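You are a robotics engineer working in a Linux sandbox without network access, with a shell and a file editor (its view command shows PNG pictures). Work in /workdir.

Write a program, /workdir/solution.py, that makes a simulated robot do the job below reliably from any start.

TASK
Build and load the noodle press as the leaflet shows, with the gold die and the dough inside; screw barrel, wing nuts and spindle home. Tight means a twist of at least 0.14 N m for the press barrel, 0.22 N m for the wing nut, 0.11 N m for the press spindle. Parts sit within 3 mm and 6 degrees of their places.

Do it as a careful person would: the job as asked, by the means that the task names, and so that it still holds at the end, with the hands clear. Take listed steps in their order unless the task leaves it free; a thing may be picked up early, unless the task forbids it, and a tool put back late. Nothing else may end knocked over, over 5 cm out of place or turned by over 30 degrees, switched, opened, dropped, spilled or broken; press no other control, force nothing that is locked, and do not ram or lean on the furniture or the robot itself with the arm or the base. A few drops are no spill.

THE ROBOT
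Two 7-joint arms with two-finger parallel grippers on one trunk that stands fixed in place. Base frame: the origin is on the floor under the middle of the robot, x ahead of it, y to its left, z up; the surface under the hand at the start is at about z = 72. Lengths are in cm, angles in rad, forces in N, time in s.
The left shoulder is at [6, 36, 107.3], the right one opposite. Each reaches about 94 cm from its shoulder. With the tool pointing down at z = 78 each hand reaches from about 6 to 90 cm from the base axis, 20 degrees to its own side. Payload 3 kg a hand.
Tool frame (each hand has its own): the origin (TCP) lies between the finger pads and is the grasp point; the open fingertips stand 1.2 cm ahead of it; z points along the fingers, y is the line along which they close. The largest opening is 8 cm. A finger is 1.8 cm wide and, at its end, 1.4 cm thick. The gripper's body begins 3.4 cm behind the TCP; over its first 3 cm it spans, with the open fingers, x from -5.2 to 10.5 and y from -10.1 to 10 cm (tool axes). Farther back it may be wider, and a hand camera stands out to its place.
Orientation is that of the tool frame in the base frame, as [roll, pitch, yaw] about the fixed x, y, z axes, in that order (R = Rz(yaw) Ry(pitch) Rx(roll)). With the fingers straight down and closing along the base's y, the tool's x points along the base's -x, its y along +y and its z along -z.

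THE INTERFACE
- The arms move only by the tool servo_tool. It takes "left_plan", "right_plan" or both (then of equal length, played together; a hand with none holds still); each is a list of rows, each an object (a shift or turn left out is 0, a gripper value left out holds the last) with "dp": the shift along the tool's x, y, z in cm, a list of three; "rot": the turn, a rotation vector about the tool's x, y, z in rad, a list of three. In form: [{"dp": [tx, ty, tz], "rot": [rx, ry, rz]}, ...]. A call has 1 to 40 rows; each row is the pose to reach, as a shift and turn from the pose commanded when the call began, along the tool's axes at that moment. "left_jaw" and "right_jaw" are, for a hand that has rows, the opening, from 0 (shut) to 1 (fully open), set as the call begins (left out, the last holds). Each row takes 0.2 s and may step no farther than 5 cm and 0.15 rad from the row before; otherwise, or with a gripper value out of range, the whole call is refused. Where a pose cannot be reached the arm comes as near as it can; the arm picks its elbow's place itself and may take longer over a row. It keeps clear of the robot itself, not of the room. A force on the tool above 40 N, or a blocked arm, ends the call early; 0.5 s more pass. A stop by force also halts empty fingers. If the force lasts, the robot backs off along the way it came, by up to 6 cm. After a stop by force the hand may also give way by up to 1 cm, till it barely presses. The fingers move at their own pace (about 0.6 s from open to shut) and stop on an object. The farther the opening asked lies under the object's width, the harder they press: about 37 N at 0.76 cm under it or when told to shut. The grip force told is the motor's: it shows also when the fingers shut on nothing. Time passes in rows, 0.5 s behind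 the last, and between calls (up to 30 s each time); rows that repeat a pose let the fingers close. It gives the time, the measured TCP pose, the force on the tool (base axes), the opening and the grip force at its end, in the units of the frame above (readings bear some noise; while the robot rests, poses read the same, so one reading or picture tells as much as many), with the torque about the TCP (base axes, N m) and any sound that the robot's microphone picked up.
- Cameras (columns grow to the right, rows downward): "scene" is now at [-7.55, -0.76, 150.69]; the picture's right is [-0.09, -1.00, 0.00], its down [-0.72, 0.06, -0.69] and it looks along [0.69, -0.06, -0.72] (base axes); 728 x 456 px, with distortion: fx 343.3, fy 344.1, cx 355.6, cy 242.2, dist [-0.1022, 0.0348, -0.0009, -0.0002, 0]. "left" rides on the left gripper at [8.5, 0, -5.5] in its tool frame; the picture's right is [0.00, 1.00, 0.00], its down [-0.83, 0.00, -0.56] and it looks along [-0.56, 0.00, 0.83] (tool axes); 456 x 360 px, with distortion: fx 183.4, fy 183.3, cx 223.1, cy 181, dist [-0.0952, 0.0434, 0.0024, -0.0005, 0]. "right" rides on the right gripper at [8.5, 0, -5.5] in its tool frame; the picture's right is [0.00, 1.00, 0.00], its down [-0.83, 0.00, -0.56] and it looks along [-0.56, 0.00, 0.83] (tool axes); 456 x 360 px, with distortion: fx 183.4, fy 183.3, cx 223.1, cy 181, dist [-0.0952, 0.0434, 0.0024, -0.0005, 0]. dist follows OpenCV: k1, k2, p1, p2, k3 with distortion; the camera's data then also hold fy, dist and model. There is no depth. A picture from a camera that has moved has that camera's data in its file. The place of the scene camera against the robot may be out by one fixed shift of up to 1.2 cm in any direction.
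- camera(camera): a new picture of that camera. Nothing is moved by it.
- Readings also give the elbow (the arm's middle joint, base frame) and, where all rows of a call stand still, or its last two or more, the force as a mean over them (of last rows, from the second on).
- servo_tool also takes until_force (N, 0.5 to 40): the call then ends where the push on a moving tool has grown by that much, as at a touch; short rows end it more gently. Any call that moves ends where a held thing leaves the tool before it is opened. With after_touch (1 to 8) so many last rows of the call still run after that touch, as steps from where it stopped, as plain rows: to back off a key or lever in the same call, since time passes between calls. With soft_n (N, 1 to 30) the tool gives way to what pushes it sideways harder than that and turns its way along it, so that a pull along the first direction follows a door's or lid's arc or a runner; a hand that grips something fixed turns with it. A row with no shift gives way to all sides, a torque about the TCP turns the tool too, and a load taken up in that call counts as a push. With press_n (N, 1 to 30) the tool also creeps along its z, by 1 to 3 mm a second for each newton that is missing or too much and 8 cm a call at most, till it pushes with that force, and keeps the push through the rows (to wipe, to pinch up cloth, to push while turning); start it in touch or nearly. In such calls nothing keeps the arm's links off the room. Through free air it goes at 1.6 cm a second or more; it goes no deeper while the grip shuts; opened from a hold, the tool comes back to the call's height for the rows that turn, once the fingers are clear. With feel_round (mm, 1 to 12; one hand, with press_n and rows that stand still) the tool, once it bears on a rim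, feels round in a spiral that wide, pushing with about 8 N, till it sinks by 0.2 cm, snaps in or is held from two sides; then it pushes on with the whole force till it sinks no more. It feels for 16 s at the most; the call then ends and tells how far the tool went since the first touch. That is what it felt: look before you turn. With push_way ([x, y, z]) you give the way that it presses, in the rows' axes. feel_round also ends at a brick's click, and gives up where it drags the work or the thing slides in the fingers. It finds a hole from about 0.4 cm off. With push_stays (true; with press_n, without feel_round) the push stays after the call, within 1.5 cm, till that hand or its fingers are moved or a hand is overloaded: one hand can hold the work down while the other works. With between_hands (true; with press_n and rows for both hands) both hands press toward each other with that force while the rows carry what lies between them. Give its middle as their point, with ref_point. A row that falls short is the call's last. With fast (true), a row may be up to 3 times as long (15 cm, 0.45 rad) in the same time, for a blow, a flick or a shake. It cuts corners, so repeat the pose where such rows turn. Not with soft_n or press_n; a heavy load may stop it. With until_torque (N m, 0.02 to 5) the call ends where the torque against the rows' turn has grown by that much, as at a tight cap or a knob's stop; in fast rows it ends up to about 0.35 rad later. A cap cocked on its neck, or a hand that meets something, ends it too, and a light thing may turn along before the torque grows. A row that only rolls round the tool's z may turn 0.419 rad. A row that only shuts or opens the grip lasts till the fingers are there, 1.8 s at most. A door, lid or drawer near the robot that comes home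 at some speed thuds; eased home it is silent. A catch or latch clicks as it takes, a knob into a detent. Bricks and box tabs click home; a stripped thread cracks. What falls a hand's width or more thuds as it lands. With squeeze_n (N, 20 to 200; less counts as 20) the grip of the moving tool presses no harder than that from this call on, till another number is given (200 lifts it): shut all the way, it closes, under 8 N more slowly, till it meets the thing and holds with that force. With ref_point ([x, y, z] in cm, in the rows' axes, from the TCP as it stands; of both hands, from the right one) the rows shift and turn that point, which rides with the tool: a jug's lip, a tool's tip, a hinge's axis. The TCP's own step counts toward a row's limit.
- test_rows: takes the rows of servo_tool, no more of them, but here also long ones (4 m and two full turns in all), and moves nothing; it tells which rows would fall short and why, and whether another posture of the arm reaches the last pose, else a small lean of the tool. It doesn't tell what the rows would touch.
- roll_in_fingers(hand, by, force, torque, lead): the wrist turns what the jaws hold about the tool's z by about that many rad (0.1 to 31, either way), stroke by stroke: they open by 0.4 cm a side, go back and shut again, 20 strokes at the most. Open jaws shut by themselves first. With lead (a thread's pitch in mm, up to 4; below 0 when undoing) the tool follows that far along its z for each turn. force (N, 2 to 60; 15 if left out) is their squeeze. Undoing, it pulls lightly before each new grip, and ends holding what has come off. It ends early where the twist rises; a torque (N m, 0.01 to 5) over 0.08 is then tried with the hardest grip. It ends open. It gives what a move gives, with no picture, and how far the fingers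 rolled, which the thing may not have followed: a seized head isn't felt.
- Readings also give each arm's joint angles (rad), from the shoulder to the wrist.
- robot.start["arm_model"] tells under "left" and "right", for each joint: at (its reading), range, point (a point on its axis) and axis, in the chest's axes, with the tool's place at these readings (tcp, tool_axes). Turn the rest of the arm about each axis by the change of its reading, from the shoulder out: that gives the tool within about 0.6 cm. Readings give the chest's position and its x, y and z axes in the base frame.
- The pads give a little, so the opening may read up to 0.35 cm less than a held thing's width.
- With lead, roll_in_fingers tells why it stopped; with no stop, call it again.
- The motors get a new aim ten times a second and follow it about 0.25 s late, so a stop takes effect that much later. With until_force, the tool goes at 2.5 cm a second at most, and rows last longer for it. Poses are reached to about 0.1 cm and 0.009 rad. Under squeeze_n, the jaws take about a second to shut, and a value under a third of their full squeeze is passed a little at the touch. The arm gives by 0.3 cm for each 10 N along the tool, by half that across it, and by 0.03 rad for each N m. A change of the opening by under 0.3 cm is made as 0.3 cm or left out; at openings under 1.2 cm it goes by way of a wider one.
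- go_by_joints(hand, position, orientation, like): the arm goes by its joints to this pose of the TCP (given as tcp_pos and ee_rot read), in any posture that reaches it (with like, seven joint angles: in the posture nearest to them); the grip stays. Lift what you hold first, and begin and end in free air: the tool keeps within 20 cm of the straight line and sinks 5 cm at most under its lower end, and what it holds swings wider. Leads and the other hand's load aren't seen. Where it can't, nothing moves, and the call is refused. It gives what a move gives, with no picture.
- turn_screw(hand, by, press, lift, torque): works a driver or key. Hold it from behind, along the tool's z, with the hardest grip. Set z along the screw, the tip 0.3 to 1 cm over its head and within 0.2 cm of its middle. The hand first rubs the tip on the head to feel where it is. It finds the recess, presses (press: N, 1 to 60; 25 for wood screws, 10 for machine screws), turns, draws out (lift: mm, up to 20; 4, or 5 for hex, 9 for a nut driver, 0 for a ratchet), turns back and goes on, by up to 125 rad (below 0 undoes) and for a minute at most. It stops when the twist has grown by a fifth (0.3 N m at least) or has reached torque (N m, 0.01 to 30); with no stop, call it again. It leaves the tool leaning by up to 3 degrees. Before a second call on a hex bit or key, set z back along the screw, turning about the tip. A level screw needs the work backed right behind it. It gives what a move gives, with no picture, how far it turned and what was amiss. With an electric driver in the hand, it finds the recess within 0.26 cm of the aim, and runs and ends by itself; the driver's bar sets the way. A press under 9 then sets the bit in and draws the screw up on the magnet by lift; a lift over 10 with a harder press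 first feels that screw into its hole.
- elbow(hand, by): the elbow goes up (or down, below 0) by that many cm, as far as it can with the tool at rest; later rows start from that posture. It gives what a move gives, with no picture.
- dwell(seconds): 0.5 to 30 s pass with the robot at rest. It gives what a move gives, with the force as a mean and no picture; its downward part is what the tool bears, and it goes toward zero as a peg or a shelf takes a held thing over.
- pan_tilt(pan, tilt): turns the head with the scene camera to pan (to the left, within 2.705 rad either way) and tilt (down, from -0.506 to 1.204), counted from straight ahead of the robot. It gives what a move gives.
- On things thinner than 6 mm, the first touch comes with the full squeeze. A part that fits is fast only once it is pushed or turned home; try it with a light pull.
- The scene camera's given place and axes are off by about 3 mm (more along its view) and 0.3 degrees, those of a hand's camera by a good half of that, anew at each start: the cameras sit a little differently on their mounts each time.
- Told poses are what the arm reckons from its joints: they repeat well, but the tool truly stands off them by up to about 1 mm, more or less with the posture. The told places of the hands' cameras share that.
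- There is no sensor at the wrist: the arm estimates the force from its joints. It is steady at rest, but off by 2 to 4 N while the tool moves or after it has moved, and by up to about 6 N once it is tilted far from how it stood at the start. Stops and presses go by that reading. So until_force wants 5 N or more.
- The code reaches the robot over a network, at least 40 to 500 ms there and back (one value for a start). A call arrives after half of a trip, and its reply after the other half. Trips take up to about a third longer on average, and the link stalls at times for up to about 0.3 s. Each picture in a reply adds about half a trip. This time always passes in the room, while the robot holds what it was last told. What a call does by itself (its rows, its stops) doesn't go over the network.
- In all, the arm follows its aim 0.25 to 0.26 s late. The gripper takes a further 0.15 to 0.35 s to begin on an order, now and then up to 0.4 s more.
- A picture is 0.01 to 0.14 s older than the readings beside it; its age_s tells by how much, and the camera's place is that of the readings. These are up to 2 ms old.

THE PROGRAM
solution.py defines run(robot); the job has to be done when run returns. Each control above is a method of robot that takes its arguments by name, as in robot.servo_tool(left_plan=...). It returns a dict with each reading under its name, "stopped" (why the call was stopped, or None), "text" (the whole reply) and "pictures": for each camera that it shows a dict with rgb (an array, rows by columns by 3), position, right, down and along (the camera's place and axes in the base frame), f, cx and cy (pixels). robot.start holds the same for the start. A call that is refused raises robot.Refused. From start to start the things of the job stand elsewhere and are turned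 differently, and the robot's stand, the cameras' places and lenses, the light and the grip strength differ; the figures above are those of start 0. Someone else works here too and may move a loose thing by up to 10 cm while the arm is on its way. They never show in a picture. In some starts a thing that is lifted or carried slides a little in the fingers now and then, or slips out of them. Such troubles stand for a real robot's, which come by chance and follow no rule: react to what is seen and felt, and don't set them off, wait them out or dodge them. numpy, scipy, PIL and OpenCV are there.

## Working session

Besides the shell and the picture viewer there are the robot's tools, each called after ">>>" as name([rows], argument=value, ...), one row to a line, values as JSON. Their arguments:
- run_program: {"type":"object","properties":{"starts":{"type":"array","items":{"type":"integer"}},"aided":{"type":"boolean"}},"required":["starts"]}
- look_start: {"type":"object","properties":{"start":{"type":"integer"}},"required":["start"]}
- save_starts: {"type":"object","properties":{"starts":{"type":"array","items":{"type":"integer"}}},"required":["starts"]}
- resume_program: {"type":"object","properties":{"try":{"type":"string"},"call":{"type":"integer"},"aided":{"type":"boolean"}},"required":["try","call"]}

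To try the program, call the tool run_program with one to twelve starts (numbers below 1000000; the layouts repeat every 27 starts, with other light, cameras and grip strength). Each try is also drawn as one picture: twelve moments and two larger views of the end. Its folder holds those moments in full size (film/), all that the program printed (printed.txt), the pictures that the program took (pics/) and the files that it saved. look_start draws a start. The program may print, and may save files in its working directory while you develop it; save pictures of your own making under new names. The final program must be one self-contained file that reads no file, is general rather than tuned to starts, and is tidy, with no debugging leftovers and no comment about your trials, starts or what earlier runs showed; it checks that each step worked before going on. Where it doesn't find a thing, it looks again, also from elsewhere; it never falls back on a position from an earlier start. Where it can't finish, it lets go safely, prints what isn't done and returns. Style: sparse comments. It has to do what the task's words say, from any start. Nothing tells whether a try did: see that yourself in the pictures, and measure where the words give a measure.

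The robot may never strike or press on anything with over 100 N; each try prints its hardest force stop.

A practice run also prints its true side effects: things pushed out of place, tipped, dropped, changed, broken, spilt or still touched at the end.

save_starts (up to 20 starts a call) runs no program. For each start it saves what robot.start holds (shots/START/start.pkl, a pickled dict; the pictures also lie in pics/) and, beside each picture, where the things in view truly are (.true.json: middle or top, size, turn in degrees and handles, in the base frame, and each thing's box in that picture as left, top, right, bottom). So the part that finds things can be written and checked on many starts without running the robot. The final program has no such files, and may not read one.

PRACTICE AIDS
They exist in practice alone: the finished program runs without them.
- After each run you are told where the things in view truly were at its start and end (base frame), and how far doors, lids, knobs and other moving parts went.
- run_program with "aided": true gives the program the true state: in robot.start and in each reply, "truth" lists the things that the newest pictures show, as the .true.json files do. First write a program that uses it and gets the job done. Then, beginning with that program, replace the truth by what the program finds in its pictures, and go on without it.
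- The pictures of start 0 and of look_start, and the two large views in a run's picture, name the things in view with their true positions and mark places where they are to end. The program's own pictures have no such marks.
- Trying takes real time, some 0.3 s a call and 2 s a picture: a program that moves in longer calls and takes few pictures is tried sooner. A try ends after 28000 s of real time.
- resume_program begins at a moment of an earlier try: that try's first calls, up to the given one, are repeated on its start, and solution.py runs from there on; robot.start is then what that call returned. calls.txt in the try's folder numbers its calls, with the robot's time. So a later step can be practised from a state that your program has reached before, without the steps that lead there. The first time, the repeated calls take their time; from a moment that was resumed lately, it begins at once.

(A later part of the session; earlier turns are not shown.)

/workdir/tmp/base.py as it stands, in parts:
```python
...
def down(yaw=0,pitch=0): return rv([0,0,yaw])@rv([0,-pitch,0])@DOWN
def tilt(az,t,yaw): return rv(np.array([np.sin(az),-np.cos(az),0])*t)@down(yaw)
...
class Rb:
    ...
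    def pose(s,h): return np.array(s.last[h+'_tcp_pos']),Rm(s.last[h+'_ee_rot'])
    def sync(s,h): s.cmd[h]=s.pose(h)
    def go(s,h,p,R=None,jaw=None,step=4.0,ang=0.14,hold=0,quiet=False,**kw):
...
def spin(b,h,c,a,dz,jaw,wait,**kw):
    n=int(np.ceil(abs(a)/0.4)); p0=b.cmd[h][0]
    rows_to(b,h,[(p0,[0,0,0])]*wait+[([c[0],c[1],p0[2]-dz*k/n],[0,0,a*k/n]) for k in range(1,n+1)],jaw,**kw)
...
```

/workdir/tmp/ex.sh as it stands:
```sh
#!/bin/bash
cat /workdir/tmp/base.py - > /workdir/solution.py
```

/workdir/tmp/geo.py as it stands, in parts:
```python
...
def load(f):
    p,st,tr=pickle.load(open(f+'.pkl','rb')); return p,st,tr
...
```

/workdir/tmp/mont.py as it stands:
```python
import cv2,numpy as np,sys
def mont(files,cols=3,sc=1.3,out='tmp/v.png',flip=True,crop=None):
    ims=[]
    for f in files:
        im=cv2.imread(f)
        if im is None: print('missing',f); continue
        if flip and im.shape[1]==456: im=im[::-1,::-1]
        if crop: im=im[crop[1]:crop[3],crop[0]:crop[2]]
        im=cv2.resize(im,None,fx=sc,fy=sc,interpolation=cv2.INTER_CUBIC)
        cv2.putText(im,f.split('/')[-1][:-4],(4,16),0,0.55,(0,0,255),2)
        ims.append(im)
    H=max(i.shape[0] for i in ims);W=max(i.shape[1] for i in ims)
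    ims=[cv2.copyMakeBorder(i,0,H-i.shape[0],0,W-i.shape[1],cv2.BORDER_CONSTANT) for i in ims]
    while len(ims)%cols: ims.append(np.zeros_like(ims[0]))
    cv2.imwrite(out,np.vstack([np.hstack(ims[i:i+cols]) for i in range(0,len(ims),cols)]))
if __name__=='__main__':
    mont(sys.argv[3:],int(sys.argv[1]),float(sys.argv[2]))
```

View /workdir/tmp/v1.png

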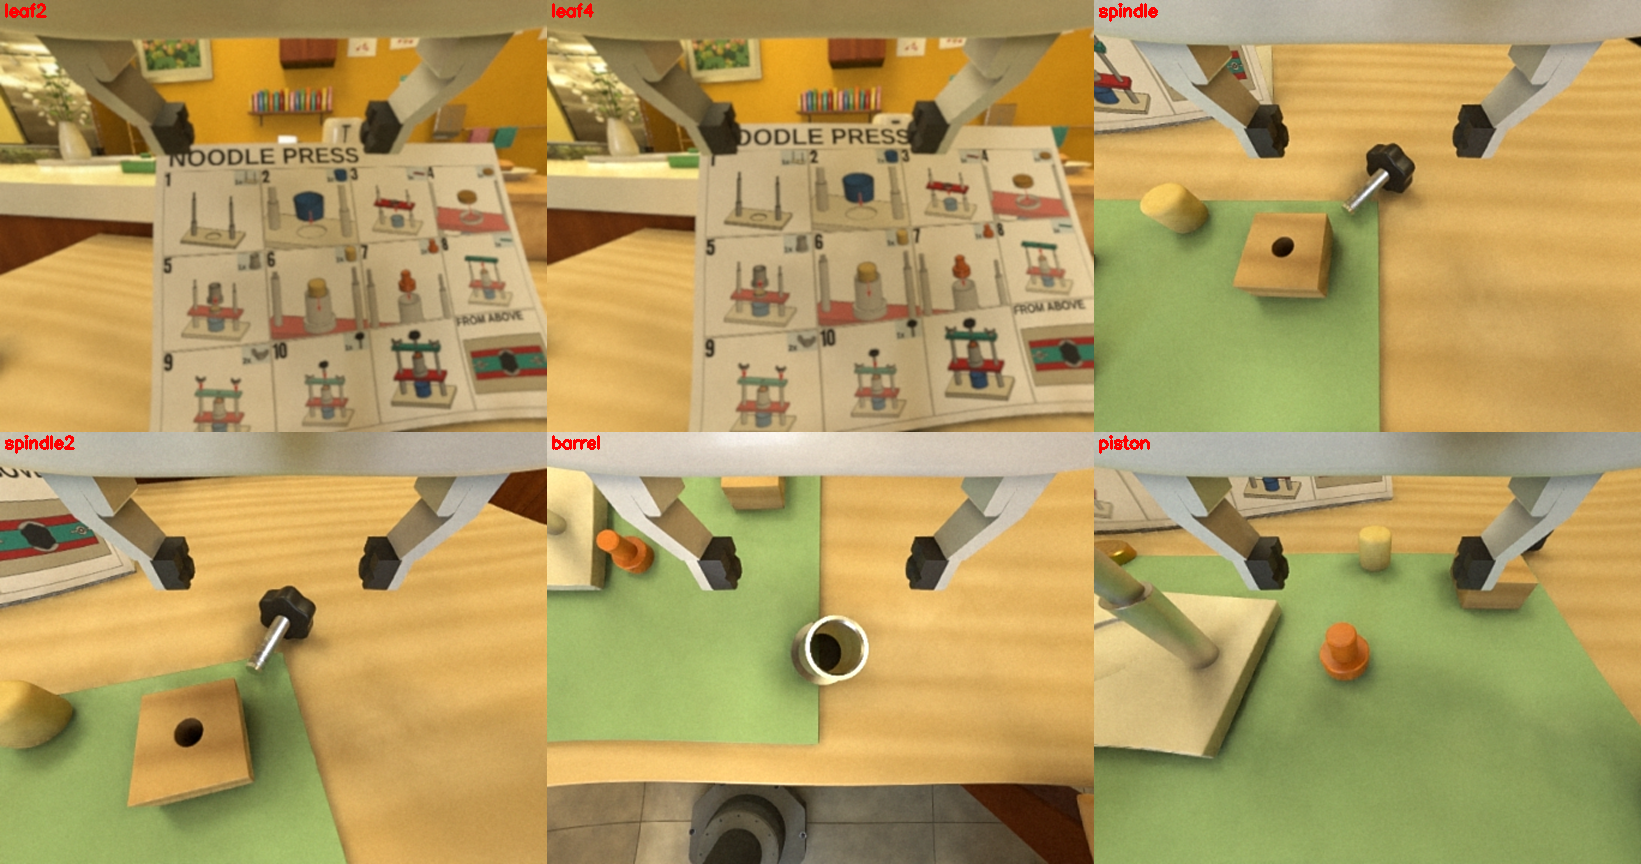

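View /workdir/tmp/v.png

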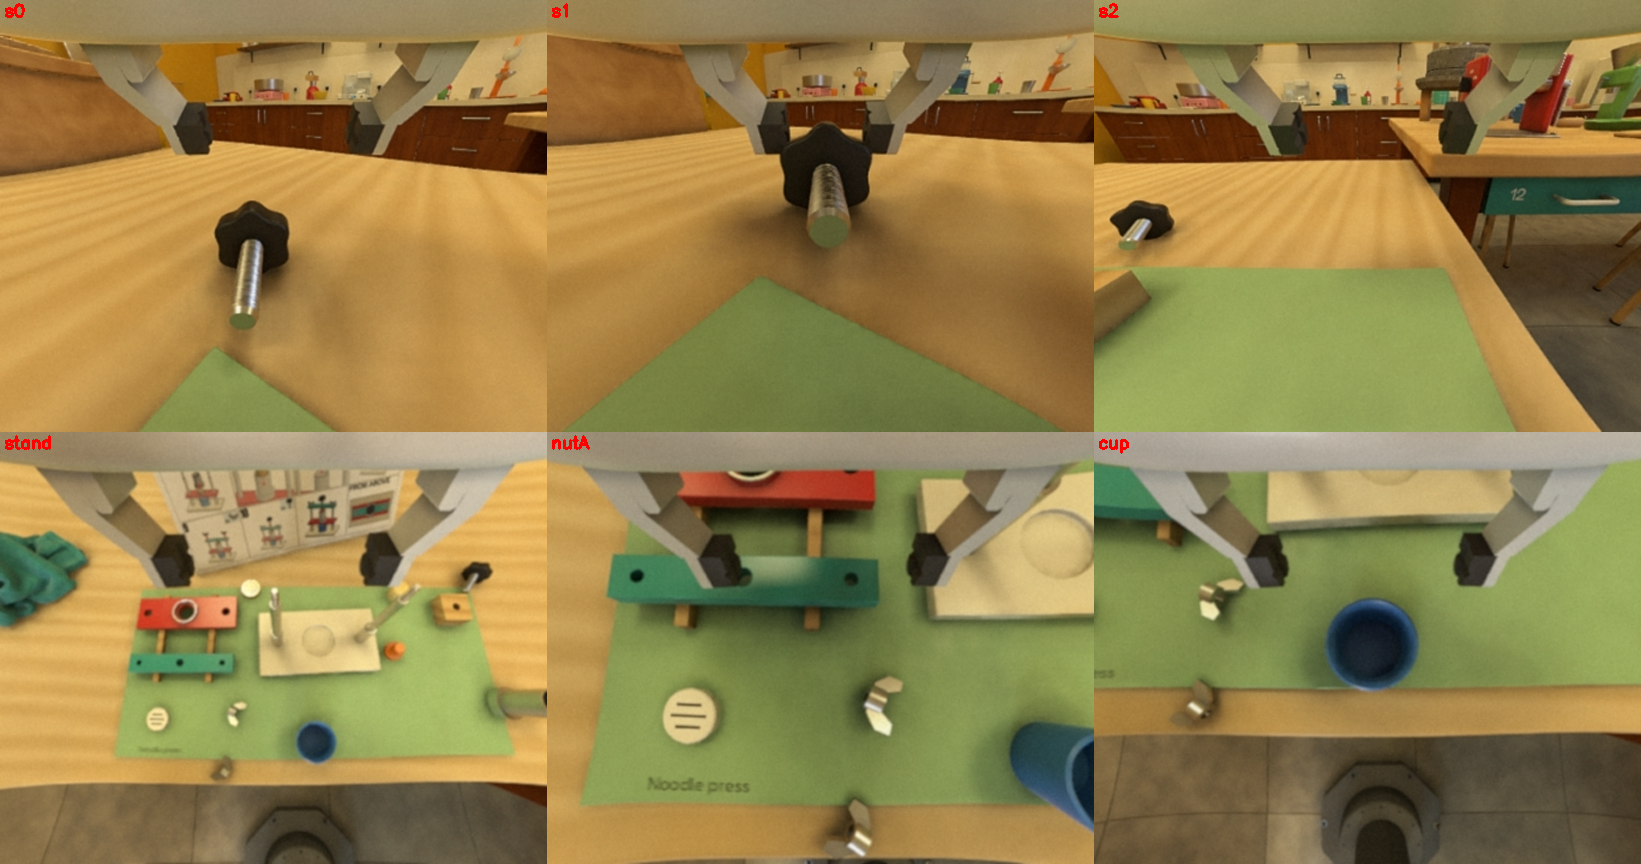

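```bash
cd /workdir; for r in 006 007 008 009 010 011 012; do echo == $r; grep -n -i -B3 -A4 "left the tool" runs/${r}_start16/printed.txt | cut -c1-200 | head -24; done 2>/dev/null | head -90; head -5 runs/022_start43/calls.txt; ls runs/022_start43/pics | head -5
```

```text
== 006
== 007
== 008
== 009
5-r jaw [62.0, -4.91, 74.99] F [1.2, 1.3, 0.8] T [-0.15, 0.12, 0.1] o 4.1 37.1 t 86.2
6-r go e=[-0.03  0.02 -5.58] [ 0.001 -0.003  0.   ] [61.96, -4.91, 90.42] F [0.2, -0.1, -1.2] T [-0.06, -0.07, -0.03] o 0.0 28.9 t 88.6
7-   > heard: thud
8:   > stopped in row 9 (right hand): the held thing left the tool; the commanded pose is now the measured one
9-  truth brheld press bridge [62.0, -5.0, 73.4] -89.0 0
10-[  0.04  -0.09 -17.02]
== 010
23-  truth l8 press bridge [62.0, -5.2, 75.4] -92.0 0
24-r go e=[-0.07 -0.03  0.01] [-0.002 -0.004 -0.   ] [59.93, -5.03, 96.01] F [-1.0, 0.6, -2.3] T [-0.2, -0.13, -0.15] o 0.0 27.3 t 128.4
25-   > heard: thud
26:   > stopped in row 10 (right hand): the held thing left the tool; the commanded pose is now the measured one
27-  truth brheld press bridge [62.1, -5.2, 73.4] -89.0 0
== 011
== 012
1 2.0 s servo_tool
2 4.2 s servo_tool
3 4.3 s camera
4 5.6 s servo_tool
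5 8.0 s servo_tool
395_right.json
395_right.png
405_right.json
405_right.png
408_right.json
```

```bash
cd /workdir; cat runs/028_start43/printed.txt | grep -v "^   >" | tail -32 | cut -c1-170; python3 - <<'E'
import json,glob
for s in range(27):
    for f in glob.glob(f'shots/{s}/pics/000_scene.true.json'):
        T=json.load(open(f)); T=T['things'] if isinstance(T,dict) else T
        for t in T:
            if 'leaf' in t['name'] and s%5==0: print(s,t)
E
python3 - <<'E'
import sys; sys.path.insert(0,'/workdir/tmp')
from mont import mont
import cv2,numpy as np
ims=[]
for f,c in [('004_start0/barrel2',None),('004_start0/cup2',None),('004_start0/bridge2',None),('004_start0/spindle2',None),('004_start0/piston',None),('004_start0/stand2',None)]:
    ims.append('runs/'+f+'.png')
mont(ims,3,1.2)
E
```

```text
r jaw [77.61, -14.94, 90.72] F [-1.3, -1.1, -1.3] T [0.21, -0.02, 0.17] o 1.64 22.3 t 679.5
r turn yaw -0.318 [77.61, -14.94, 90.72] F [0.0, -0.5, -1.9] T [-0.08, 0.01, 0.13] o 1.64 21.4 t 680.3
r turn yaw -0.365 [77.61, -14.94, 90.72] F [0.3, -2.4, -0.3] T [0.07, 0.03, 0.42] o 1.62 22.1 t 681.1
r turn yaw -0.416 [77.61, -14.94, 90.72] F [-0.1, -1.0, -0.9] T [0.15, 0.03, 0.37] o 1.62 21.9 t 681.9
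r turn yaw -0.463 [77.6, -14.94, 90.72] F [-2.3, -1.1, -0.9] T [0.14, -0.3, 0.31] o 1.64 21.3 t 682.7
  truth a1 wing [77.7, -15.0, 90.4] 8.0 0 [89.4, 91.5]
r turn yaw -0.510 [77.6, -14.94, 90.72] F [-1.9, -1.8, -1.5] T [0.11, -0.26, 0.39] o 1.64 21.5 t 683.7
r turn yaw -0.561 [77.6, -14.94, 90.72] F [-1.1, -1.2, -2.2] T [0.07, -0.04, 0.6] o 1.64 21.9 t 684.5
r turn yaw -0.611 [77.59, -14.94, 90.72] F [-0.1, -2.0, -2.4] T [0.1, -0.08, 0.6] o 1.64 21.6 t 685.3
r turn yaw -0.655 [77.59, -14.94, 90.72] F [-1.2, -1.2, -1.3] T [0.15, -0.15, 0.53] o 1.64 22.6 t 686.1
  truth a1 wing [77.6, -15.0, 90.4] -2.0 0 [89.4, 91.5]
r jaw [77.59, -14.94, 90.71] F [-0.9, 0.1, -0.8] T [0.1, -0.12, -0.16] o 5.04 0.0 t 688.3
r go e=[-0.72 -0.28 -0.13] [ 0.003  0.    -0.027] [88.36, -45.65, 80.12] F [0.3, -2.0, -1.7] T [0.19, -0.11, 0.01] o 6.54 0.1 t 694.0
  truth s0 press spindle [88.8, -43.4, 73.9] 33.0 90
    q [0.227, 1.255, -0.517, 0.984, 0.065, 0.716, 1.087] [38.4, -32.71, 110.3]
r go e=[-1.   -0.23  1.3 ] [ 0.005 -0.001 -0.025] [89.08, -45.6, 75.55] F [0.1, -1.0, -1.3] T [-0.01, -0.17, 0.06] o 6.54 0.0 t 697.0
r jaw [89.22, -45.59, 76.08] F [-0.8, -1.1, 5.3] T [-0.21, -0.13, -0.22] o 3.54 16.9 t 699.3
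  truth s1 spindle [88.1, -43.7, 73.9] 33.0 90 [72.0, 75.9]
r go e=[ 0.18  0.   -0.28] [0.001 0.003 0.003] [87.26, -45.37, 81.97] F [0.9, -1.2, -1.3] T [0.06, 0.14, -0.03] o 0.58 0.1 t 700.8
r go e=[-0.02 -0.11  0.04] [-0.003 -0.005 -0.002] [63.98, -36.11, 82.04] F [0.9, -2.0, -2.3] T [0.02, 0.01, -0.09] o 0.0 6.0 t 702.8
r go e=[-0.03 -0.04  0.02] [-0.003 -0.001 -0.003] [63.97, -36.04, 74.42] F [0.9, -1.7, -2.1] T [0.13, 0.17, -0.2] o 0.0 6.3 t 706.0
r jaw [63.96, -36.05, 74.42] F [0.9, -1.7, -2.1] T [0.14, 0.17, -0.17] o 6.48 0.0 t 708.0
  truth s2 spindle [87.7, -43.9, 73.9] 32.0 90 [72.0, 75.9]
r go e=[-8.43  3.33  1.3 ] [-0.434 -0.126 -0.16 ] [80.54, -42.61, 81.4] F [-0.5, -1.1, 0.1] T [0.14, -0.19, -0.15] o 6.48 0.0 t 712.0
r go e=[-8.17  3.17  7.03] [ 0.002  0.001 -0.003] [80.8, -42.77, 81.13] F [-2.3, -1.3, 0.9] T [0.18, -0.25, -0.27] o 6.48 0.1 t 713.0
r jaw [80.81, -42.75, 81.13] F [-2.2, -1.4, 1.0] T [0.18, -0.29, -0.27] o 0.0 20.0 t 716.2
  truth s3 spindle [87.7, -43.9, 73.9] 32.0 90 [72.0, 75.9]
  truth s4 spindle [87.7, -43.9, 73.9] 32.0 90 [72.0, 75.9]
r go e=[-0.06 -0.04  0.01] [0.005 0.003 0.002] [69.94, -36.04, 90.01] F [1.2, -1.7, -0.9] T [-0.18, -0.04, -0.15] o 0.0 19.8 t 720.3
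r go e=[-0.07 -0.07  0.01] [0.    0.004 0.005] [77.93, -34.07, 88.01] F [-0.8, -1.9, 0.9] T [-0.04, 0.03, -0.21] o 0.0 19.0 t 723.8
    q [-0.932, 1.073, 0.944, 1.817, -1.136, 0.159, 0.012] [29.29, -56.18, 118.1]
  truth s5 spindle [87.7, -43.9, 73.9] 32.0 90 [72.0, 75.9]
```

View /workdir/tmp/v.png

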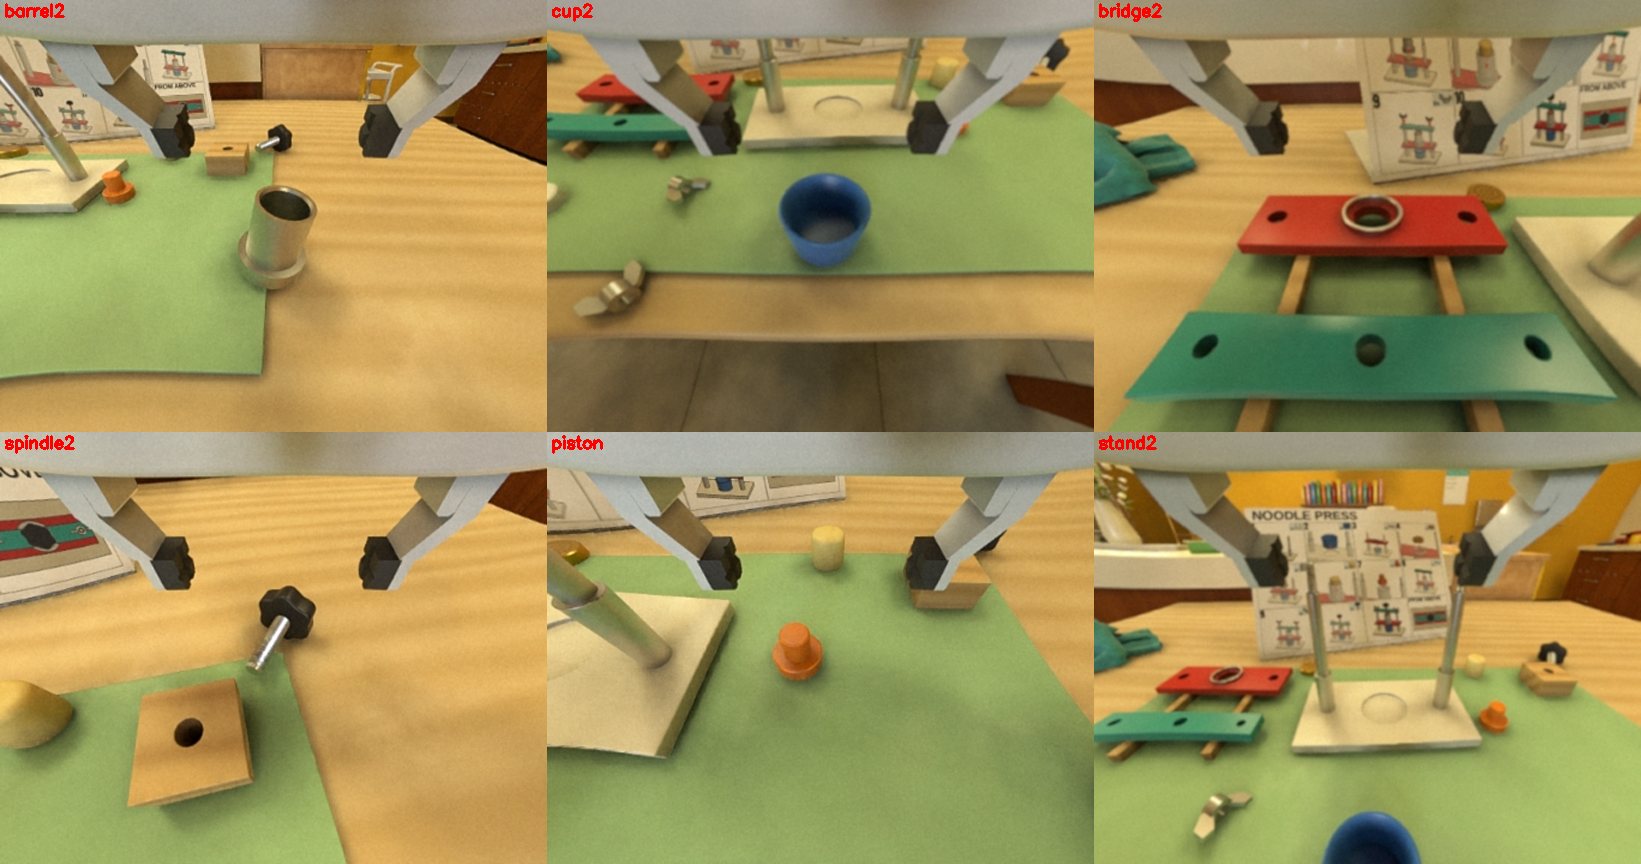

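```bash
cd /workdir; tmp/ex.sh <<'E'
def rpy(R): return Rot.from_matrix(R).as_euler('xyz').tolist()
def brief(b,h,p,R,tag):
    q,Q=b.pose(h); l=b.last
    print(tag,'e',np.round(q-p,2),np.round(Rot.from_matrix(Q@R.T).as_rotvec(),3),'q',l[h+'_joint angles'],'t',l['time'],'F',l[h+'_contact_force'],[x[:120] for x in l['text'].split('\n') if 'reach' in x or 'short' in x])
def run(robot):
    b=Rb(robot); h='right'; x0=robot.start['left_tcp_pos'][0]
    k=int(np.argmin([abs(x0-v) for v in (57.51,59.97,52.63,40.78)]))
    S=np.array([6,-36,0.]); az=-0.15; u=np.array([np.cos(az),np.sin(az),0])
    b.go('left',[45,42,104],quiet=True)
    if k in (0,1):
        t=0.6 if k==0 else 0.35
        R=tilt(az,t,az+(np.pi if k==0 else 0))
        b.go(h,S+u*60+[0,0,100],down(az+(1.6 if k==0 else 0)),quiet=True)
        b.go(h,S+u*75+[0,0,90],R,quiet=True)
        for d in (82,84,85,86,87,88,89):
            p=S+u*d+[0,0,80]
            b.go(h,p,R,quiet=True); brief(b,h,p,R,'d%g'%d)
            b.go(h,p,R,quiet=True,hold=5); brief(b,h,p,R,'  hold')
        for d in (86,87,88,89):
            p=S+u*d+[0,0,80]
            try:
                b.last=robot.go_by_joints(hand=h,position=p.tolist(),orientation=rpy(R)); b.sync(h); brief(b,h,p,R,'gbj%g'%d)
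                b.go(h,p-[0,0,1],R,quiet=True); brief(b,h,p-[0,0,1],R,'  then')
            except robot.Refused as e: print('refused',d,str(e)[:200])
    if k==2:
        for d in (74,77,78,79,80,81):
            p=S+u*d+[0,0,86]; R=down(0)
            b.go(h,p,R,quiet=True); brief(b,h,p,R,'v%g'%d)
        p=S+u*79+[0,0,86]
        b.go(h,p,R,quiet=True)
        for i in range(3):
            spin(b,h,p,-3.0,0,None,0); brief(b,h,p,b.cmd[h][1],'spin-')
            spin(b,h,p,3.0,0,None,0); brief(b,h,p,b.cmd[h][1],'spin+')
        for p,R in (([62,-20,90],down(2.0)),([62,-20,90],tilt(1.5,0.8,1.5+np.pi)),([62,-20,90],tilt(-1.5,0.8,1.5)),([62,-20,90],tilt(3.0,0.8,0)),([62,-20,90],down(0)),([77,-8,100],down(1.57)),([60,0,90],down(-1.3)),([60,-40,90],down(3.0-1.5)),([60,-40,90],down(3.0))):
            if abs(Rot.from_matrix(b.cmd[h][1].T@R).magnitude())>2: b.go(h,p,down(1.3),quiet=True)
            b.go(h,p,R,quiet=True); brief(b,h,p,R,'pose'); print('    ',b.last[h+'_elbow'])
    if k==3:
        for p,R,like in (([62,-20,95],down(0),None),([77,-25,95],down(2.5),[0.2,0.5,0,1.5,0,1.1,-2.3]),([77,-25,95],down(2.5),[0.5,0.7,-0.6,1.5,0.3,1.1,-2.3]),([77,-25,95],down(2.5),[0.2,0.5,0,1.5,0,1.1,-2.3]),([60,-45,95],down(-1.5),[0,0.2,0,2,0,1.1,1.4])):
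            kw={} if like is None else {'like':like}
            try:
                b.last=robot.go_by_joints(hand=h,position=p,orientation=rpy(R),**kw); b.sync(h); brief(b,h,p,R,'gbj'); print(b.last['text'][-300:])
            except robot.Refused as e: print('refused',str(e)[:200])
        for by in (-10,30):
            b.last=robot.elbow(hand=h,by=by); brief(b,h,p,R,'elbow'); print(b.last[h+'_elbow'])
        b.sync(h); t=b.last['time']
        b.go(h,[60,-10,100],down(0),step=10,ang=0.35,fast=True,quiet=True); brief(b,h,[60,-10,100],down(0),'fast')
        b.go(h,[60,-45,100],down(0),step=4.9,quiet=True); brief(b,h,[60,-45,100],down(0),'norm')
        b.go(h,[60,-10,100],down(0),step=10,fast=True,quiet=True); brief(b,h,[60,-10,100],down(0),'fast')
E
```

```text
(no output)
```

>>> run_program(starts=[0,1,2,3])

```text
start 0: the program ran to its end; ended at 36 s after 25 calls; force stops 0; side effects: none; picture: runs/029_start0/film.png
truly, at the start (base frame, cm): press bridge middle [82.0, 23.5, 74.6], turned -90.0 degrees; round-hole die middle [87.2, 12.5, 73.1], turned -177.0 degrees; noodle cup middle [61.1, 2.1, 74.4], turned -32.0 degrees; noodle dough roll middle [86.0, -14.4, 74.2], turned -19.0 degrees; piston middle [75.1, -12.4, 74.1], turned 2.0 degrees; press yoke middle [73.0, 23.5, 74.4], turned -90.0 degrees; press barrel middle [66.0, -30.7, 75.4], turned 126.0 degrees; wing nut middle [64.9, 14.4, 73.4], turned -23.0 degrees; wing nut middle [56.5, 16.1, 72.8], turned 147.0 degrees; press spindle middle [88.5, -29.5, 73.9], turned 52.0 degrees; ribbon die middle [64.0, 27.0, 73.1], turned -90.0 degrees; press stand middle [77.5, 2.0, 81.7], turned -90.0 degrees; noodle press kit board middle [73.0, 2.0, 73.7], turned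 -90.0 degrees
truly, at the end (base frame, cm): press bridge middle [82.0, 23.5, 74.6], turned -90.0 degrees; round-hole die middle [87.2, 12.5, 73.1], turned -177.0 degrees; noodle cup middle [61.1, 2.1, 74.4], turned -32.0 degrees; noodle dough roll middle [86.0, -14.4, 74.2], turned -19.0 degrees; piston middle [75.1, -12.4, 74.1], turned 2.0 degrees; press yoke middle [73.0, 23.5, 74.4], turned -90.0 degrees; press barrel middle [66.0, -30.7, 75.4], turned 126.0 degrees; wing nut middle [64.9, 14.4, 73.4], turned -23.0 degrees; wing nut middle [56.5, 16.1, 72.8], turned 147.0 degrees; press spindle middle [88.5, -29.5, 73.9], turned 52.0 degrees; ribbon die middle [64.0, 27.0, 73.1], turned -90.0 degrees
.   -0.02] [-0.  0. -0.] q [-0.311, 1.147, 0.194, 1.204, -0.475, 0.218, -2.841] t 14.4 F [0.6, -1.4, 0.0] []
d85 e [ 0.01  0.08 -0.03] [0.001 0.001 0.001] q [-0.309, 1.189, 0.209, 1.129, -0.466, 0.258, -2.864] t 15.2 F [-0.1, -0.9, -0.2] []
  hold e [0.02 0.06 0.01] [-0.001 -0.001 -0.   ] q [-0.309, 1.187, 0.209, 1.129, -0.466, 0.257, -2.862] t 17.0 F [-0.2, -1.3, 0.2] []
d86 e [ 0.04  0.04 -0.03] [ 0.001 -0.001 -0.001] q [-0.305, 1.234, 0.227, 1.042, -0.456, 0.298, -2.889] t 17.9 F [-0.7, -2.1, -0.9] []
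  hold e [ 0.04  0.04 -0.02] [-0.001 -0.002 -0.001] q [-0.305, 1.234, 0.225, 1.042, -0.457, 0.297, -2.889] t 19.7 F [-0.7, -1.8, -1.5] []
d87 e [0.03 0.01 0.  ] [ 0.    -0.001  0.   ] q [-0.3, 1.286, 0.243, 0.942, -0.445, 0.346, -2.918] t 20.5 F [1.0, -0.4, 2.0] []
  hold e [ 0.04  0.01 -0.02] [-0.001 -0.002 -0.   ] q [-0.3, 1.286, 0.243, 0.942, -0.445, 0.344, -2.918] t 22.3 F [1.1, -2.1, 1.4] []
d88 e [0.03 0.07 0.05] [ 0. -0.  0.] q [-0.288, 1.351, 0.26, 0.82, -0.429, 0.401, -2.951] t 23.3 F [-0.7, -3.9, -0.3] []
  hold e [0.01 0.01 0.03] [-0.001 -0.002 -0.   ] q [-0.288, 1.351, 0.26, 0.822, -0.429, 0.401, -2.951] t 25.1 F [-0.7, -2.8, -0.2] []
d89 e [0.02 0.02 0.02] [-0.     0.    -0.002] q [-0.26, 1.463, 0.281, 0.613, -0.401, 0.496, -3.007] t 26.1 F [0.5, -0.9, -1.6] []
  hold e [0.01 0.01 0.01] [-0.001 -0.002 -0.002] q [-0.26, 1.463, 0.281, 0.613, -0.401, 0.494, -3.007] t 27.9 F [0.5, -0.8, -1.4] []
gbj86 e [-0.05 -0.04  0.02] [-0.001 -0.002 -0.   ] q [-0.311, 1.23, 0.229, 1.051, -0.466, 0.295, -2.883] t 29.5 F [2.2, -2.2, -1.5] []
  then e [0.09 0.04 0.09] [-0.001 -0.002 -0.002] q [-0.305, 1.26, 0.229, 1.018, -0.466, 0.295, -2.885] t 30.3 F [1.4, -1.4, 0.7] []
gbj87 e [-0.02  0.    0.03] [ 0.001 -0.001 -0.001] q [-0.304, 1.283, 0.248, 0.949, -0.454, 0.344, -2.913] t 31.3 F [0.2, -2.3, -1.8] []
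  then e [-0.02 -0.05  0.07] [ 0.    -0.002 -0.002] q [-0.3, 1.312, 0.246, 0.922, -0.454, 0.34, -2.916] t 32.1 F [-0.7, -3.7, -0.2] []
gbj88 e [-0.02  0.08 -0.04] [ 0. -0.  0.] q [-0.291, 1.353, 0.265, 0.822, -0.44, 0.401, -2.946] t 33.0 F [2.4, -3.5, 0.8] []
  then e [-0.01 -0.07  0.08] [-0.001 -0.002 -0.   ] q [-0.288, 1.384, 0.267, 0.787, -0.436, 0.403, -2.955] t 33.9 F [2.6, -1.3, 0.1] []
gbj89 e [-0.02 -0.02  0.01] [-0.001 -0.002 -0.002] q [-0.223, 1.442, 0.178, 0.639, -0.262, 0.473, -3.047] t 35.1 F [0.3, -1.8, -0.5] []
  then e [-0.02  0.06  0.02] [ 0.    -0.    -0.002] q [-0.213, 1.506, 0.18, 0.541, -0.253, 0.503, -3.061] t 36.3 F [-0.9, -3.6, -1.0] []

start 1: the program ran to its end; ended at 23 s after 22 calls; force stops 0; side effects: none; picture: runs/029_start1/film.png
truly, at the start (base frame, cm): press bridge middle [82.0, 18.5, 74.6], turned -90.0 degrees; round-hole die middle [66.6, 6.4, 73.1], turned 66.0 degrees; noodle cup middle [59.2, -29.9, 74.4], turned 147.0 degrees; noodle dough roll middle [56.1, -14.4, 73.6], turned -68.0 degrees; piston middle [58.8, -8.0, 74.1], turned -18.0 degrees; press yoke middle [64.4, 17.5, 73.8], turned -130.0 degrees; press barrel middle [86.7, -35.8, 75.3], turned 136.0 degrees; wing nut middle [88.9, 6.3, 72.8], turned -2.0 degrees; wing nut middle [68.1, -7.5, 73.4], turned -172.0 degrees; press spindle middle [72.4, -33.4, 74.5], turned 154.0 degrees; ribbon die middle [63.2, 22.8, 73.1], turned -92.0 degrees; press stand middle [77.5, -3.0, 81.7], turned -90.0 degrees; noodle press kit board middle [73.0, -3.0, 73.7], turned -90.0 degrees
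truly, at the end (base frame, cm): press bridge middle [82.0, 18.5, 74.6], turned -90.0 degrees; round-hole die middle [66.6, 6.4, 73.1], turned 66.0 degrees; noodle cup middle [59.2, -29.9, 74.4], turned 147.0 degrees; noodle dough roll middle [56.1, -14.4, 73.6], turned -68.0 degrees; piston middle [58.8, -8.0, 74.1], turned -18.0 degrees; press yoke middle [64.4, 17.5, 73.8], turned -130.0 degrees; press barrel middle [86.7, -35.8, 75.3], turned 136.0 degrees; wing nut middle [88.9, 6.3, 72.8], turned -2.0 degrees; wing nut middle [68.1, -7.5, 73.4], turned -172.0 degrees; press spindle middle [72.4, -33.4, 74.5], turned 154.0 degrees; ribbon die middle [63.2, 22.8, 73.1], turned -92.0 degrees
.6 F [-0.7, 0.9, 0.1] []
d85 e [-0.02 -0.07  0.03] [ 0.001  0.001 -0.001] q [-0.126, 1.248, -0.047, 0.873, 0.063, 0.674, -0.024] t 12.3 F [0.6, 0.8, -0.3] []
  hold e [-0.02 -0.07  0.02] [ 0.002  0.001 -0.001] q [-0.126, 1.246, -0.047, 0.876, 0.063, 0.67, -0.024] t 14.1 F [0.7, 1.0, 0.2] []
d86 e [-0.02 -0.06  0.08] [ 0.001  0.001 -0.001] q [-0.131, 1.342, -0.047, 0.696, 0.059, 0.754, -0.017] t 14.8 F [0.5, 0.6, 1.8] []
  hold e [-0.01 -0.04 -0.01] [ 0.002  0.001 -0.001] q [-0.131, 1.342, -0.047, 0.7, 0.059, 0.752, -0.017] t 16.6 F [0.0, 1.3, 0.4] []
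d87 e [-0.51  0.04  0.11] [ 0.001 -0.001 -0.001] q [-0.138, 1.47, -0.045, 0.461, 0.054, 0.862, -0.01] t 17.3 F [-0.4, 0.4, 1.2] ['right hand out of reach, approached as far as the arm can: row 1 (row 1: the arm is stretched; short by 0.5 cm and 0.0 r']
  hold e [-0.52  0.04  0.05] [ 0.002  0.001 -0.001] q [-0.138, 1.47, -0.045, 0.463, 0.054, 0.86, -0.01] t 18.1 F [-0.3, 0.8, 0.5] ['right hand out of reach, approached as far as the arm can: row 1 (row 1: the arm is stretched; short by 0.5 cm and 0.0 r']
d88 e [-1.51  0.18  0.07] [ 0.    -0.001 -0.001] q [-0.138, 1.489, -0.047, 0.428, 0.054, 0.876, -0.01] t 18.9 F [-0.4, -0.9, 0.7] ['right hand out of reach, approached as far as the arm can: row 1 (row 1: the arm is stretched; short by 1.6 cm and 0.0 r']
  hold e [-1.51  0.2   0.05] [ 0.002  0.001 -0.001] q [-0.138, 1.473, -0.045, 0.457, 0.054, 0.864, -0.01] t 19.6 F [-0.5, 0.7, -0.1] ['right hand out of reach, approached as far as the arm can: row 1 (row 1: the arm is stretched; short by 1.5 cm and 0.0 r']
d89 e [-2.5   0.34  0.06] [ 0.001 -0.001 -0.001] q [-0.138, 1.473, -0.045, 0.457, 0.054, 0.864, -0.01] t 20.4 F [-0.5, 0.7, -0.1] ['right hand out of reach, approached as far as the arm can: row 1 (row 1: the arm is stretched; short by 2.5 cm and 0.0 r']
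  hold e [-2.43  0.35  0.16] [ 0.001 -0.003 -0.001] q [-0.138, 1.463, -0.044, 0.471, 0.051, 0.853, -0.01] t 21.3 F [0.1, -0.4, 0.7] ['right hand out of reach, approached as far as the arm can: row 1 (row 1: the arm is stretched; short by 2.5 cm and 0.0 r']
gbj86 e [0.01 0.05 0.03] [ 0.001 -0.001 -0.001] q [-0.147, 1.337, -0.007, 0.705, 0.01, 0.749, -0.002] t 22.4 F [-0.1, 0.8, 0.5] []
  then e [-0.02 -0.07  0.  ] [ 0.001 -0.001 -0.001] q [-0.148, 1.377, -0.007, 0.661, 0.01, 0.754, -0.003] t 23.1 F [-0.6, 0.4, 1.2] []
refused 87 it found no way there; nothing moved
refused 88 it found no way there; nothing moved
refused 89 it found no way there; nothing moved

start 2: the program ran to its end; ended at 64 s after 27 calls; force stops 0; side effects: none; picture: runs/029_start2/film.png
truly, at the start (base frame, cm): press bridge middle [64.5, 14.8, 74.4], turned -97.0 degrees; round-hole die middle [64.0, 14.0, 73.1], turned -90.0 degrees; noodle cup middle [85.4, -34.6, 74.4], turned 100.0 degrees; noodle dough roll middle [56.6, -29.9, 73.9], turned -96.0 degrees; piston middle [57.1, -16.5, 73.9], turned 149.0 degrees; press yoke middle [80.0, 17.7, 74.4], turned -92.0 degrees; press barrel middle [74.5, -31.8, 75.5], turned -108.0 degrees; wing nut middle [63.3, -1.1, 73.4], turned -176.0 degrees; wing nut middle [86.9, -9.3, 73.4], turned -165.0 degrees; press spindle middle [91.2, -16.2, 73.4], turned -34.0 degrees; ribbon die middle [64.0, 22.0, 73.1], turned -90.0 degrees; noodle press kit board middle [73.0, -3.0, 73.7], turned -90.0 degrees; press stand middle [77.5, -3.0, 81.7], turned -90.0 degrees
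truly, at the end (base frame, cm): press bridge middle [64.5, 14.8, 74.4], turned -97.0 degrees; round-hole die middle [64.0, 14.0, 73.1], turned -90.0 degrees; noodle cup middle [85.4, -34.6, 74.4], turned 100.0 degrees; noodle dough roll middle [56.6, -29.9, 73.9], turned -96.0 degrees; piston middle [57.1, -16.5, 73.9], turned 149.0 degrees; press yoke middle [80.0, 17.7, 74.4], turned -92.0 degrees; press barrel middle [74.5, -31.8, 75.5], turned -108.0 degrees; wing nut middle [63.3, -1.1, 73.4], turned -176.0 degrees; wing nut middle [86.9, -9.3, 73.4], turned -165.0 degrees; press spindle middle [91.2, -16.2, 73.4], turned -34.0 degrees; ribbon die middle [64.0, 22.0, 73.1], turned -90.0 degrees; noodle press kit board middle [73.0, -3.0, 73.7], turned -90.0 degrees; press stand middle [77.5, -3.0, 81.7], turned -90.0 degrees
.    -0.002  0.002] q [-0.138, 1.162, -0.031, 0.763, 0.033, 1.215, -0.162] t 8.0 F [-0.2, -0.8, 0.8] []
v81 e [-0.2   0.06  0.05] [-0.    -0.004  0.002] q [-0.143, 1.316, -0.028, 0.48, 0.028, 1.342, -0.157] t 8.8 F [-2.0, -1.1, 2.3] []
spin- e [-0.29  0.01  0.06] [ 0.    -0.002  0.003] q [-0.368, 1.105, 0.415, 0.935, -0.403, 1.166, -3.007] t 12.2 F [-0.7, -1.3, 0.5] []
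spin+ e [-0.24  0.11  0.1 ] [-0.004 -0.002 -0.004] q [-0.131, 1.063, -0.033, 0.944, 0.03, 1.134, -0.155] t 14.5 F [0.0, -1.1, 0.8] []
spin- e [-0.27  0.03  0.  ] [-0.004 -0.003  0.004] q [-0.363, 1.101, 0.405, 0.939, -0.398, 1.162, -3.011] t 16.6 F [-0.5, -1.6, 0.9] []
spin+ e [-0.26  0.01 -0.04] [-0.004 -0.003  0.002] q [-0.129, 1.061, -0.04, 0.949, 0.035, 1.127, -0.166] t 19.6 F [-1.9, -1.9, 1.9] []
spin- e [-0.28  0.08 -0.03] [ 0.003 -0.002  0.002] q [-0.361, 1.103, 0.403, 0.937, -0.387, 1.164, -3.014] t 22.5 F [-0.7, -1.4, 0.5] []
spin+ e [-0.22  0.12 -0.01] [ 0.004 -0.002 -0.004] q [-0.126, 1.065, -0.044, 0.941, 0.045, 1.136, -0.162] t 24.9 F [-0.4, -0.9, -0.4] []
pose e [-0.3   0.    0.04] [-0.002  0.001 -0.003] q [-0.126, 0.358, 0.414, 2.103, -0.216, 0.723, -1.569] t 28.5 F [-2.5, -1.5, 0.7] []
     [24.41, -34.99, 134.29]
pose e [-0.25  0.01  0.06] [-0.002  0.001 -0.006] q [-0.07, 0.36, 0.199, 2.143, 1.091, 0.827, 0.909] t 35.1 F [-2.0, -0.6, 0.0] []
     [24.7, -35.7, 133.99]
pose e [-0.23 -0.01  0.06] [ 0.004 -0.004 -0.001] q [0.342, 0.518, 0.162, 1.847, -0.827, 1.311, -0.553] t 41.9 F [0.9, -2.2, 0.9] []
     [27.01, -27.08, 130.68]
pose e [-0.19  0.02  0.06] [ 0.003 -0.001 -0.004] q [0.115, 0.799, 0.101, 1.323, 0.19, 1.778, 0.183] t 45.0 F [-1.3, -0.6, 1.2] []
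     [34.11, -31.9, 123.41]
pose e [-0.23  0.03  0.07] [-0.004  0.    -0.006] q [0.248, 0.328, 0.033, 2.105, -0.021, 0.709, 0.3] t 46.8 F [-0.7, -1.8, 1.5] []
     [23.41, -31.29, 134.6]
pose e [-0.27  0.05  0.  ] [ 0.002 -0.002  0.003] q [0.204, 0.799, 0.286, 1.082, -0.211, 1.285, -1.107] t 49.8 F [-2.2, -1.7, 0.1] []
     [33.1, -27.98, 123.69]
pose e [-0.28  0.05  0.03] [-0.     0.002 -0.006] q [0.724, 0.503, -0.147, 1.829, 0.098, 0.817, 1.834] t 56.0 F [-0.7, -1.6, 0.3] []
     [23.59, -22.1, 131.02]
pose e [-0.23  0.06  0.05] [-0.    -0.     0.001] q [-0.12, 0.229, 0.047, 2.258, -0.017, 0.654, -1.562] t 61.3 F [0.0, -1.0, 0.7] []
     [21.11, -37.38, 136.19]
pose e [-0.25  0.05  0.05] [ 0.003 -0.003 -0.001] q [-0.311, 0.234, 0.236, 2.262, -0.086, 0.651, -3.014] t 64.1 F [-0.7, -2.2, -0.2] []
     [21.01, -38.8, 136.2]

start 3: the program ran to its end; ended at 31 s after 11 calls; force stops 0; side effects: none; picture: runs/029_start3/film.png
truly, at the start (base frame, cm): press bridge middle [82.0, 18.5, 74.6], turned -90.0 degrees; round-hole die middle [64.6, 16.5, 73.1], turned -89.0 degrees; noodle cup middle [68.5, -26.1, 74.4], turned -170.0 degrees; noodle dough roll middle [85.4, -38.6, 73.6], turned 91.0 degrees; piston middle [61.0, -35.9, 73.9], turned 118.0 degrees; press yoke middle [67.1, 14.5, 73.7], turned 35.0 degrees; press barrel middle [56.3, -27.2, 75.3], turned -116.0 degrees; wing nut middle [62.3, -4.4, 73.4], turned 21.0 degrees; wing nut middle [68.0, -11.3, 73.4], turned 108.0 degrees; press spindle middle [61.4, -12.0, 74.5], turned -150.0 degrees; ribbon die middle [64.0, 22.0, 73.1], turned -90.0 degrees
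truly, at the end (base frame, cm): press bridge middle [82.0, 18.5, 74.6], turned -90.0 degrees; round-hole die middle [64.6, 16.5, 73.1], turned -89.0 degrees; noodle cup middle [68.5, -26.1, 74.4], turned -170.0 degrees; noodle dough roll middle [85.4, -38.6, 73.6], turned 91.0 degrees; piston middle [61.0, -35.9, 73.9], turned 118.0 degrees; press yoke middle [67.1, 14.5, 73.7], turned 35.0 degrees; press barrel middle [56.3, -27.2, 75.3], turned -116.0 degrees; wing nut middle [62.3, -4.4, 73.4], turned 21.0 degrees; wing nut middle [68.0, -11.3, 73.4], turned 108.0 degrees; press spindle middle [61.4, -12.0, 74.5], turned -150.0 degrees; noodle press kit board middle [73.0, -3.0, 73.7], turned -90.0 degrees; press stand middle [77.5, -3.0, 81.7], turned -90.0 degrees; ribbon die middle [64.0, 22.0, 73.1], turned -90.0 degrees
e [ 0.02 -0.01 -0.01] [ 0.001  0.004 -0.   ] q [0.136, 0.649, 0.023, 1.44, -0.016, 1.058, -2.337] t 9.6 F [-1.1, -1.1, -0.2] []
5, -0.21, -0.06]
right_opening: 8.01
right_grasp_force: 0.0
right_joint angles: [0.136, 0.649, 0.023, 1.44, -0.016, 1.058, -2.337]
right_elbow: [31.4, -32.31, 127.51]
chest position: [0.02, -0.01, 107.32]
chest axes: [[1.0, 0.0, 0.0], [0.0, 1.0, 0.0], [0.0, 0.0, 1.0]]
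head pan, tilt: [-0.124, 0.803]
gbj e [-0.03  0.02  0.03] [-0.003  0.002 -0.002] q [0.468, 0.689, -0.414, 1.435, 0.291, 1.082, -2.498] t 11.5 F [-1.5, -1.2, -1.0] []
25, -0.3, -0.12]
right_opening: 8.01
right_grasp_force: 0.0
right_joint angles: [0.468, 0.689, -0.414, 1.435, 0.291, 1.082, -2.498]
right_elbow: [30.6, -27.29, 126.9]
chest position: [0.02, -0.01, 107.32]
chest axes: [[1.0, 0.0, 0.0], [0.0, 1.0, 0.0], [0.0, 0.0, 1.0]]
head pan, tilt: [-0.124, 0.803]
gbj e [ 0.01 -0.05  0.03] [ 0.001  0.    -0.003] q [0.143, 0.646, 0.014, 1.443, -0.007, 1.054, -2.34] t 13.3 F [-1.6, -0.6, -0.2] []
.15, 0.01]
right_opening: 8.01
right_grasp_force: 0.1
right_joint angles: [0.143, 0.646, 0.014, 1.443, -0.007, 1.054, -2.34]
right_elbow: [31.27, -32.3, 127.6]
chest position: [0.02, -0.01, 107.32]
chest axes: [[1.0, -0.0001, 0.0], [0.0001, 1.0, 0.0], [0.0, 0.0, 1.0]]
head pan, tilt: [-0.124, 0.803]
gbj e [-0.02  0.01  0.05] [ 0.    -0.004 -0.001] q [0.178, 0.164, -0.347, 2.208, 0.08, 0.777, 1.279] t 19.3 F [-0.6, -0.3, 0.2] []
[0.08, -0.1, -0.06]
right_opening: 8.01
right_grasp_force: 0.0
right_joint angles: [0.178, 0.164, -0.347, 2.208, 0.08, 0.777, 1.279]
right_elbow: [19.1, -36.5, 137.2]
chest position: [0.02, -0.01, 107.32]
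chest axes: [[1.0, 0.0, 0.0], [0.0, 1.0, 0.0], [0.0, 0.0, 1.0]]
head pan, tilt: [-0.124, 0.803]
elbow e [-0.01 -0.03  0.01] [ 0.004 -0.     0.   ] q [1.157, 0.859, -1.47, 2.131, 0.974, 1.147, 0.695] t 22.1 F [0.5, -0.1, 0.6] []
[23.38, -16.9, 127.29]
elbow e [-0.04 -0.06 -0.03] [ 0.002  0.002 -0.001] q [0.628, 0.229, -0.806, 2.199, 0.232, 0.799, 1.171] t 24.4 F [-0.3, -0.5, 0.8] ['right hand out of reach, approached as far as the arm can: row 1']
[19.8, -33.4, 136.79]
fast e [-0.03  0.28 -0.09] [ 0.001 -0.002  0.009] q [0.82, 0.244, -0.389, 1.963, 0.112, 0.953, 0.368] t 26.5 F [-0.2, -0.5, 1.2] []
norm e [0.04 0.09 0.06] [ 0.002 -0.002  0.002] q [0.436, 0.096, -0.609, 2.161, 0.073, 0.901, -0.218] t 29.0 F [0.7, -0.6, -0.4] []
fast e [-0.03  0.07  0.01] [-0.007 -0.002 -0.002] q [0.84, 0.244, -0.41, 1.962, 0.108, 0.958, 0.38] t 30.7 F [-0.2, -1.5, 0.0] []
```

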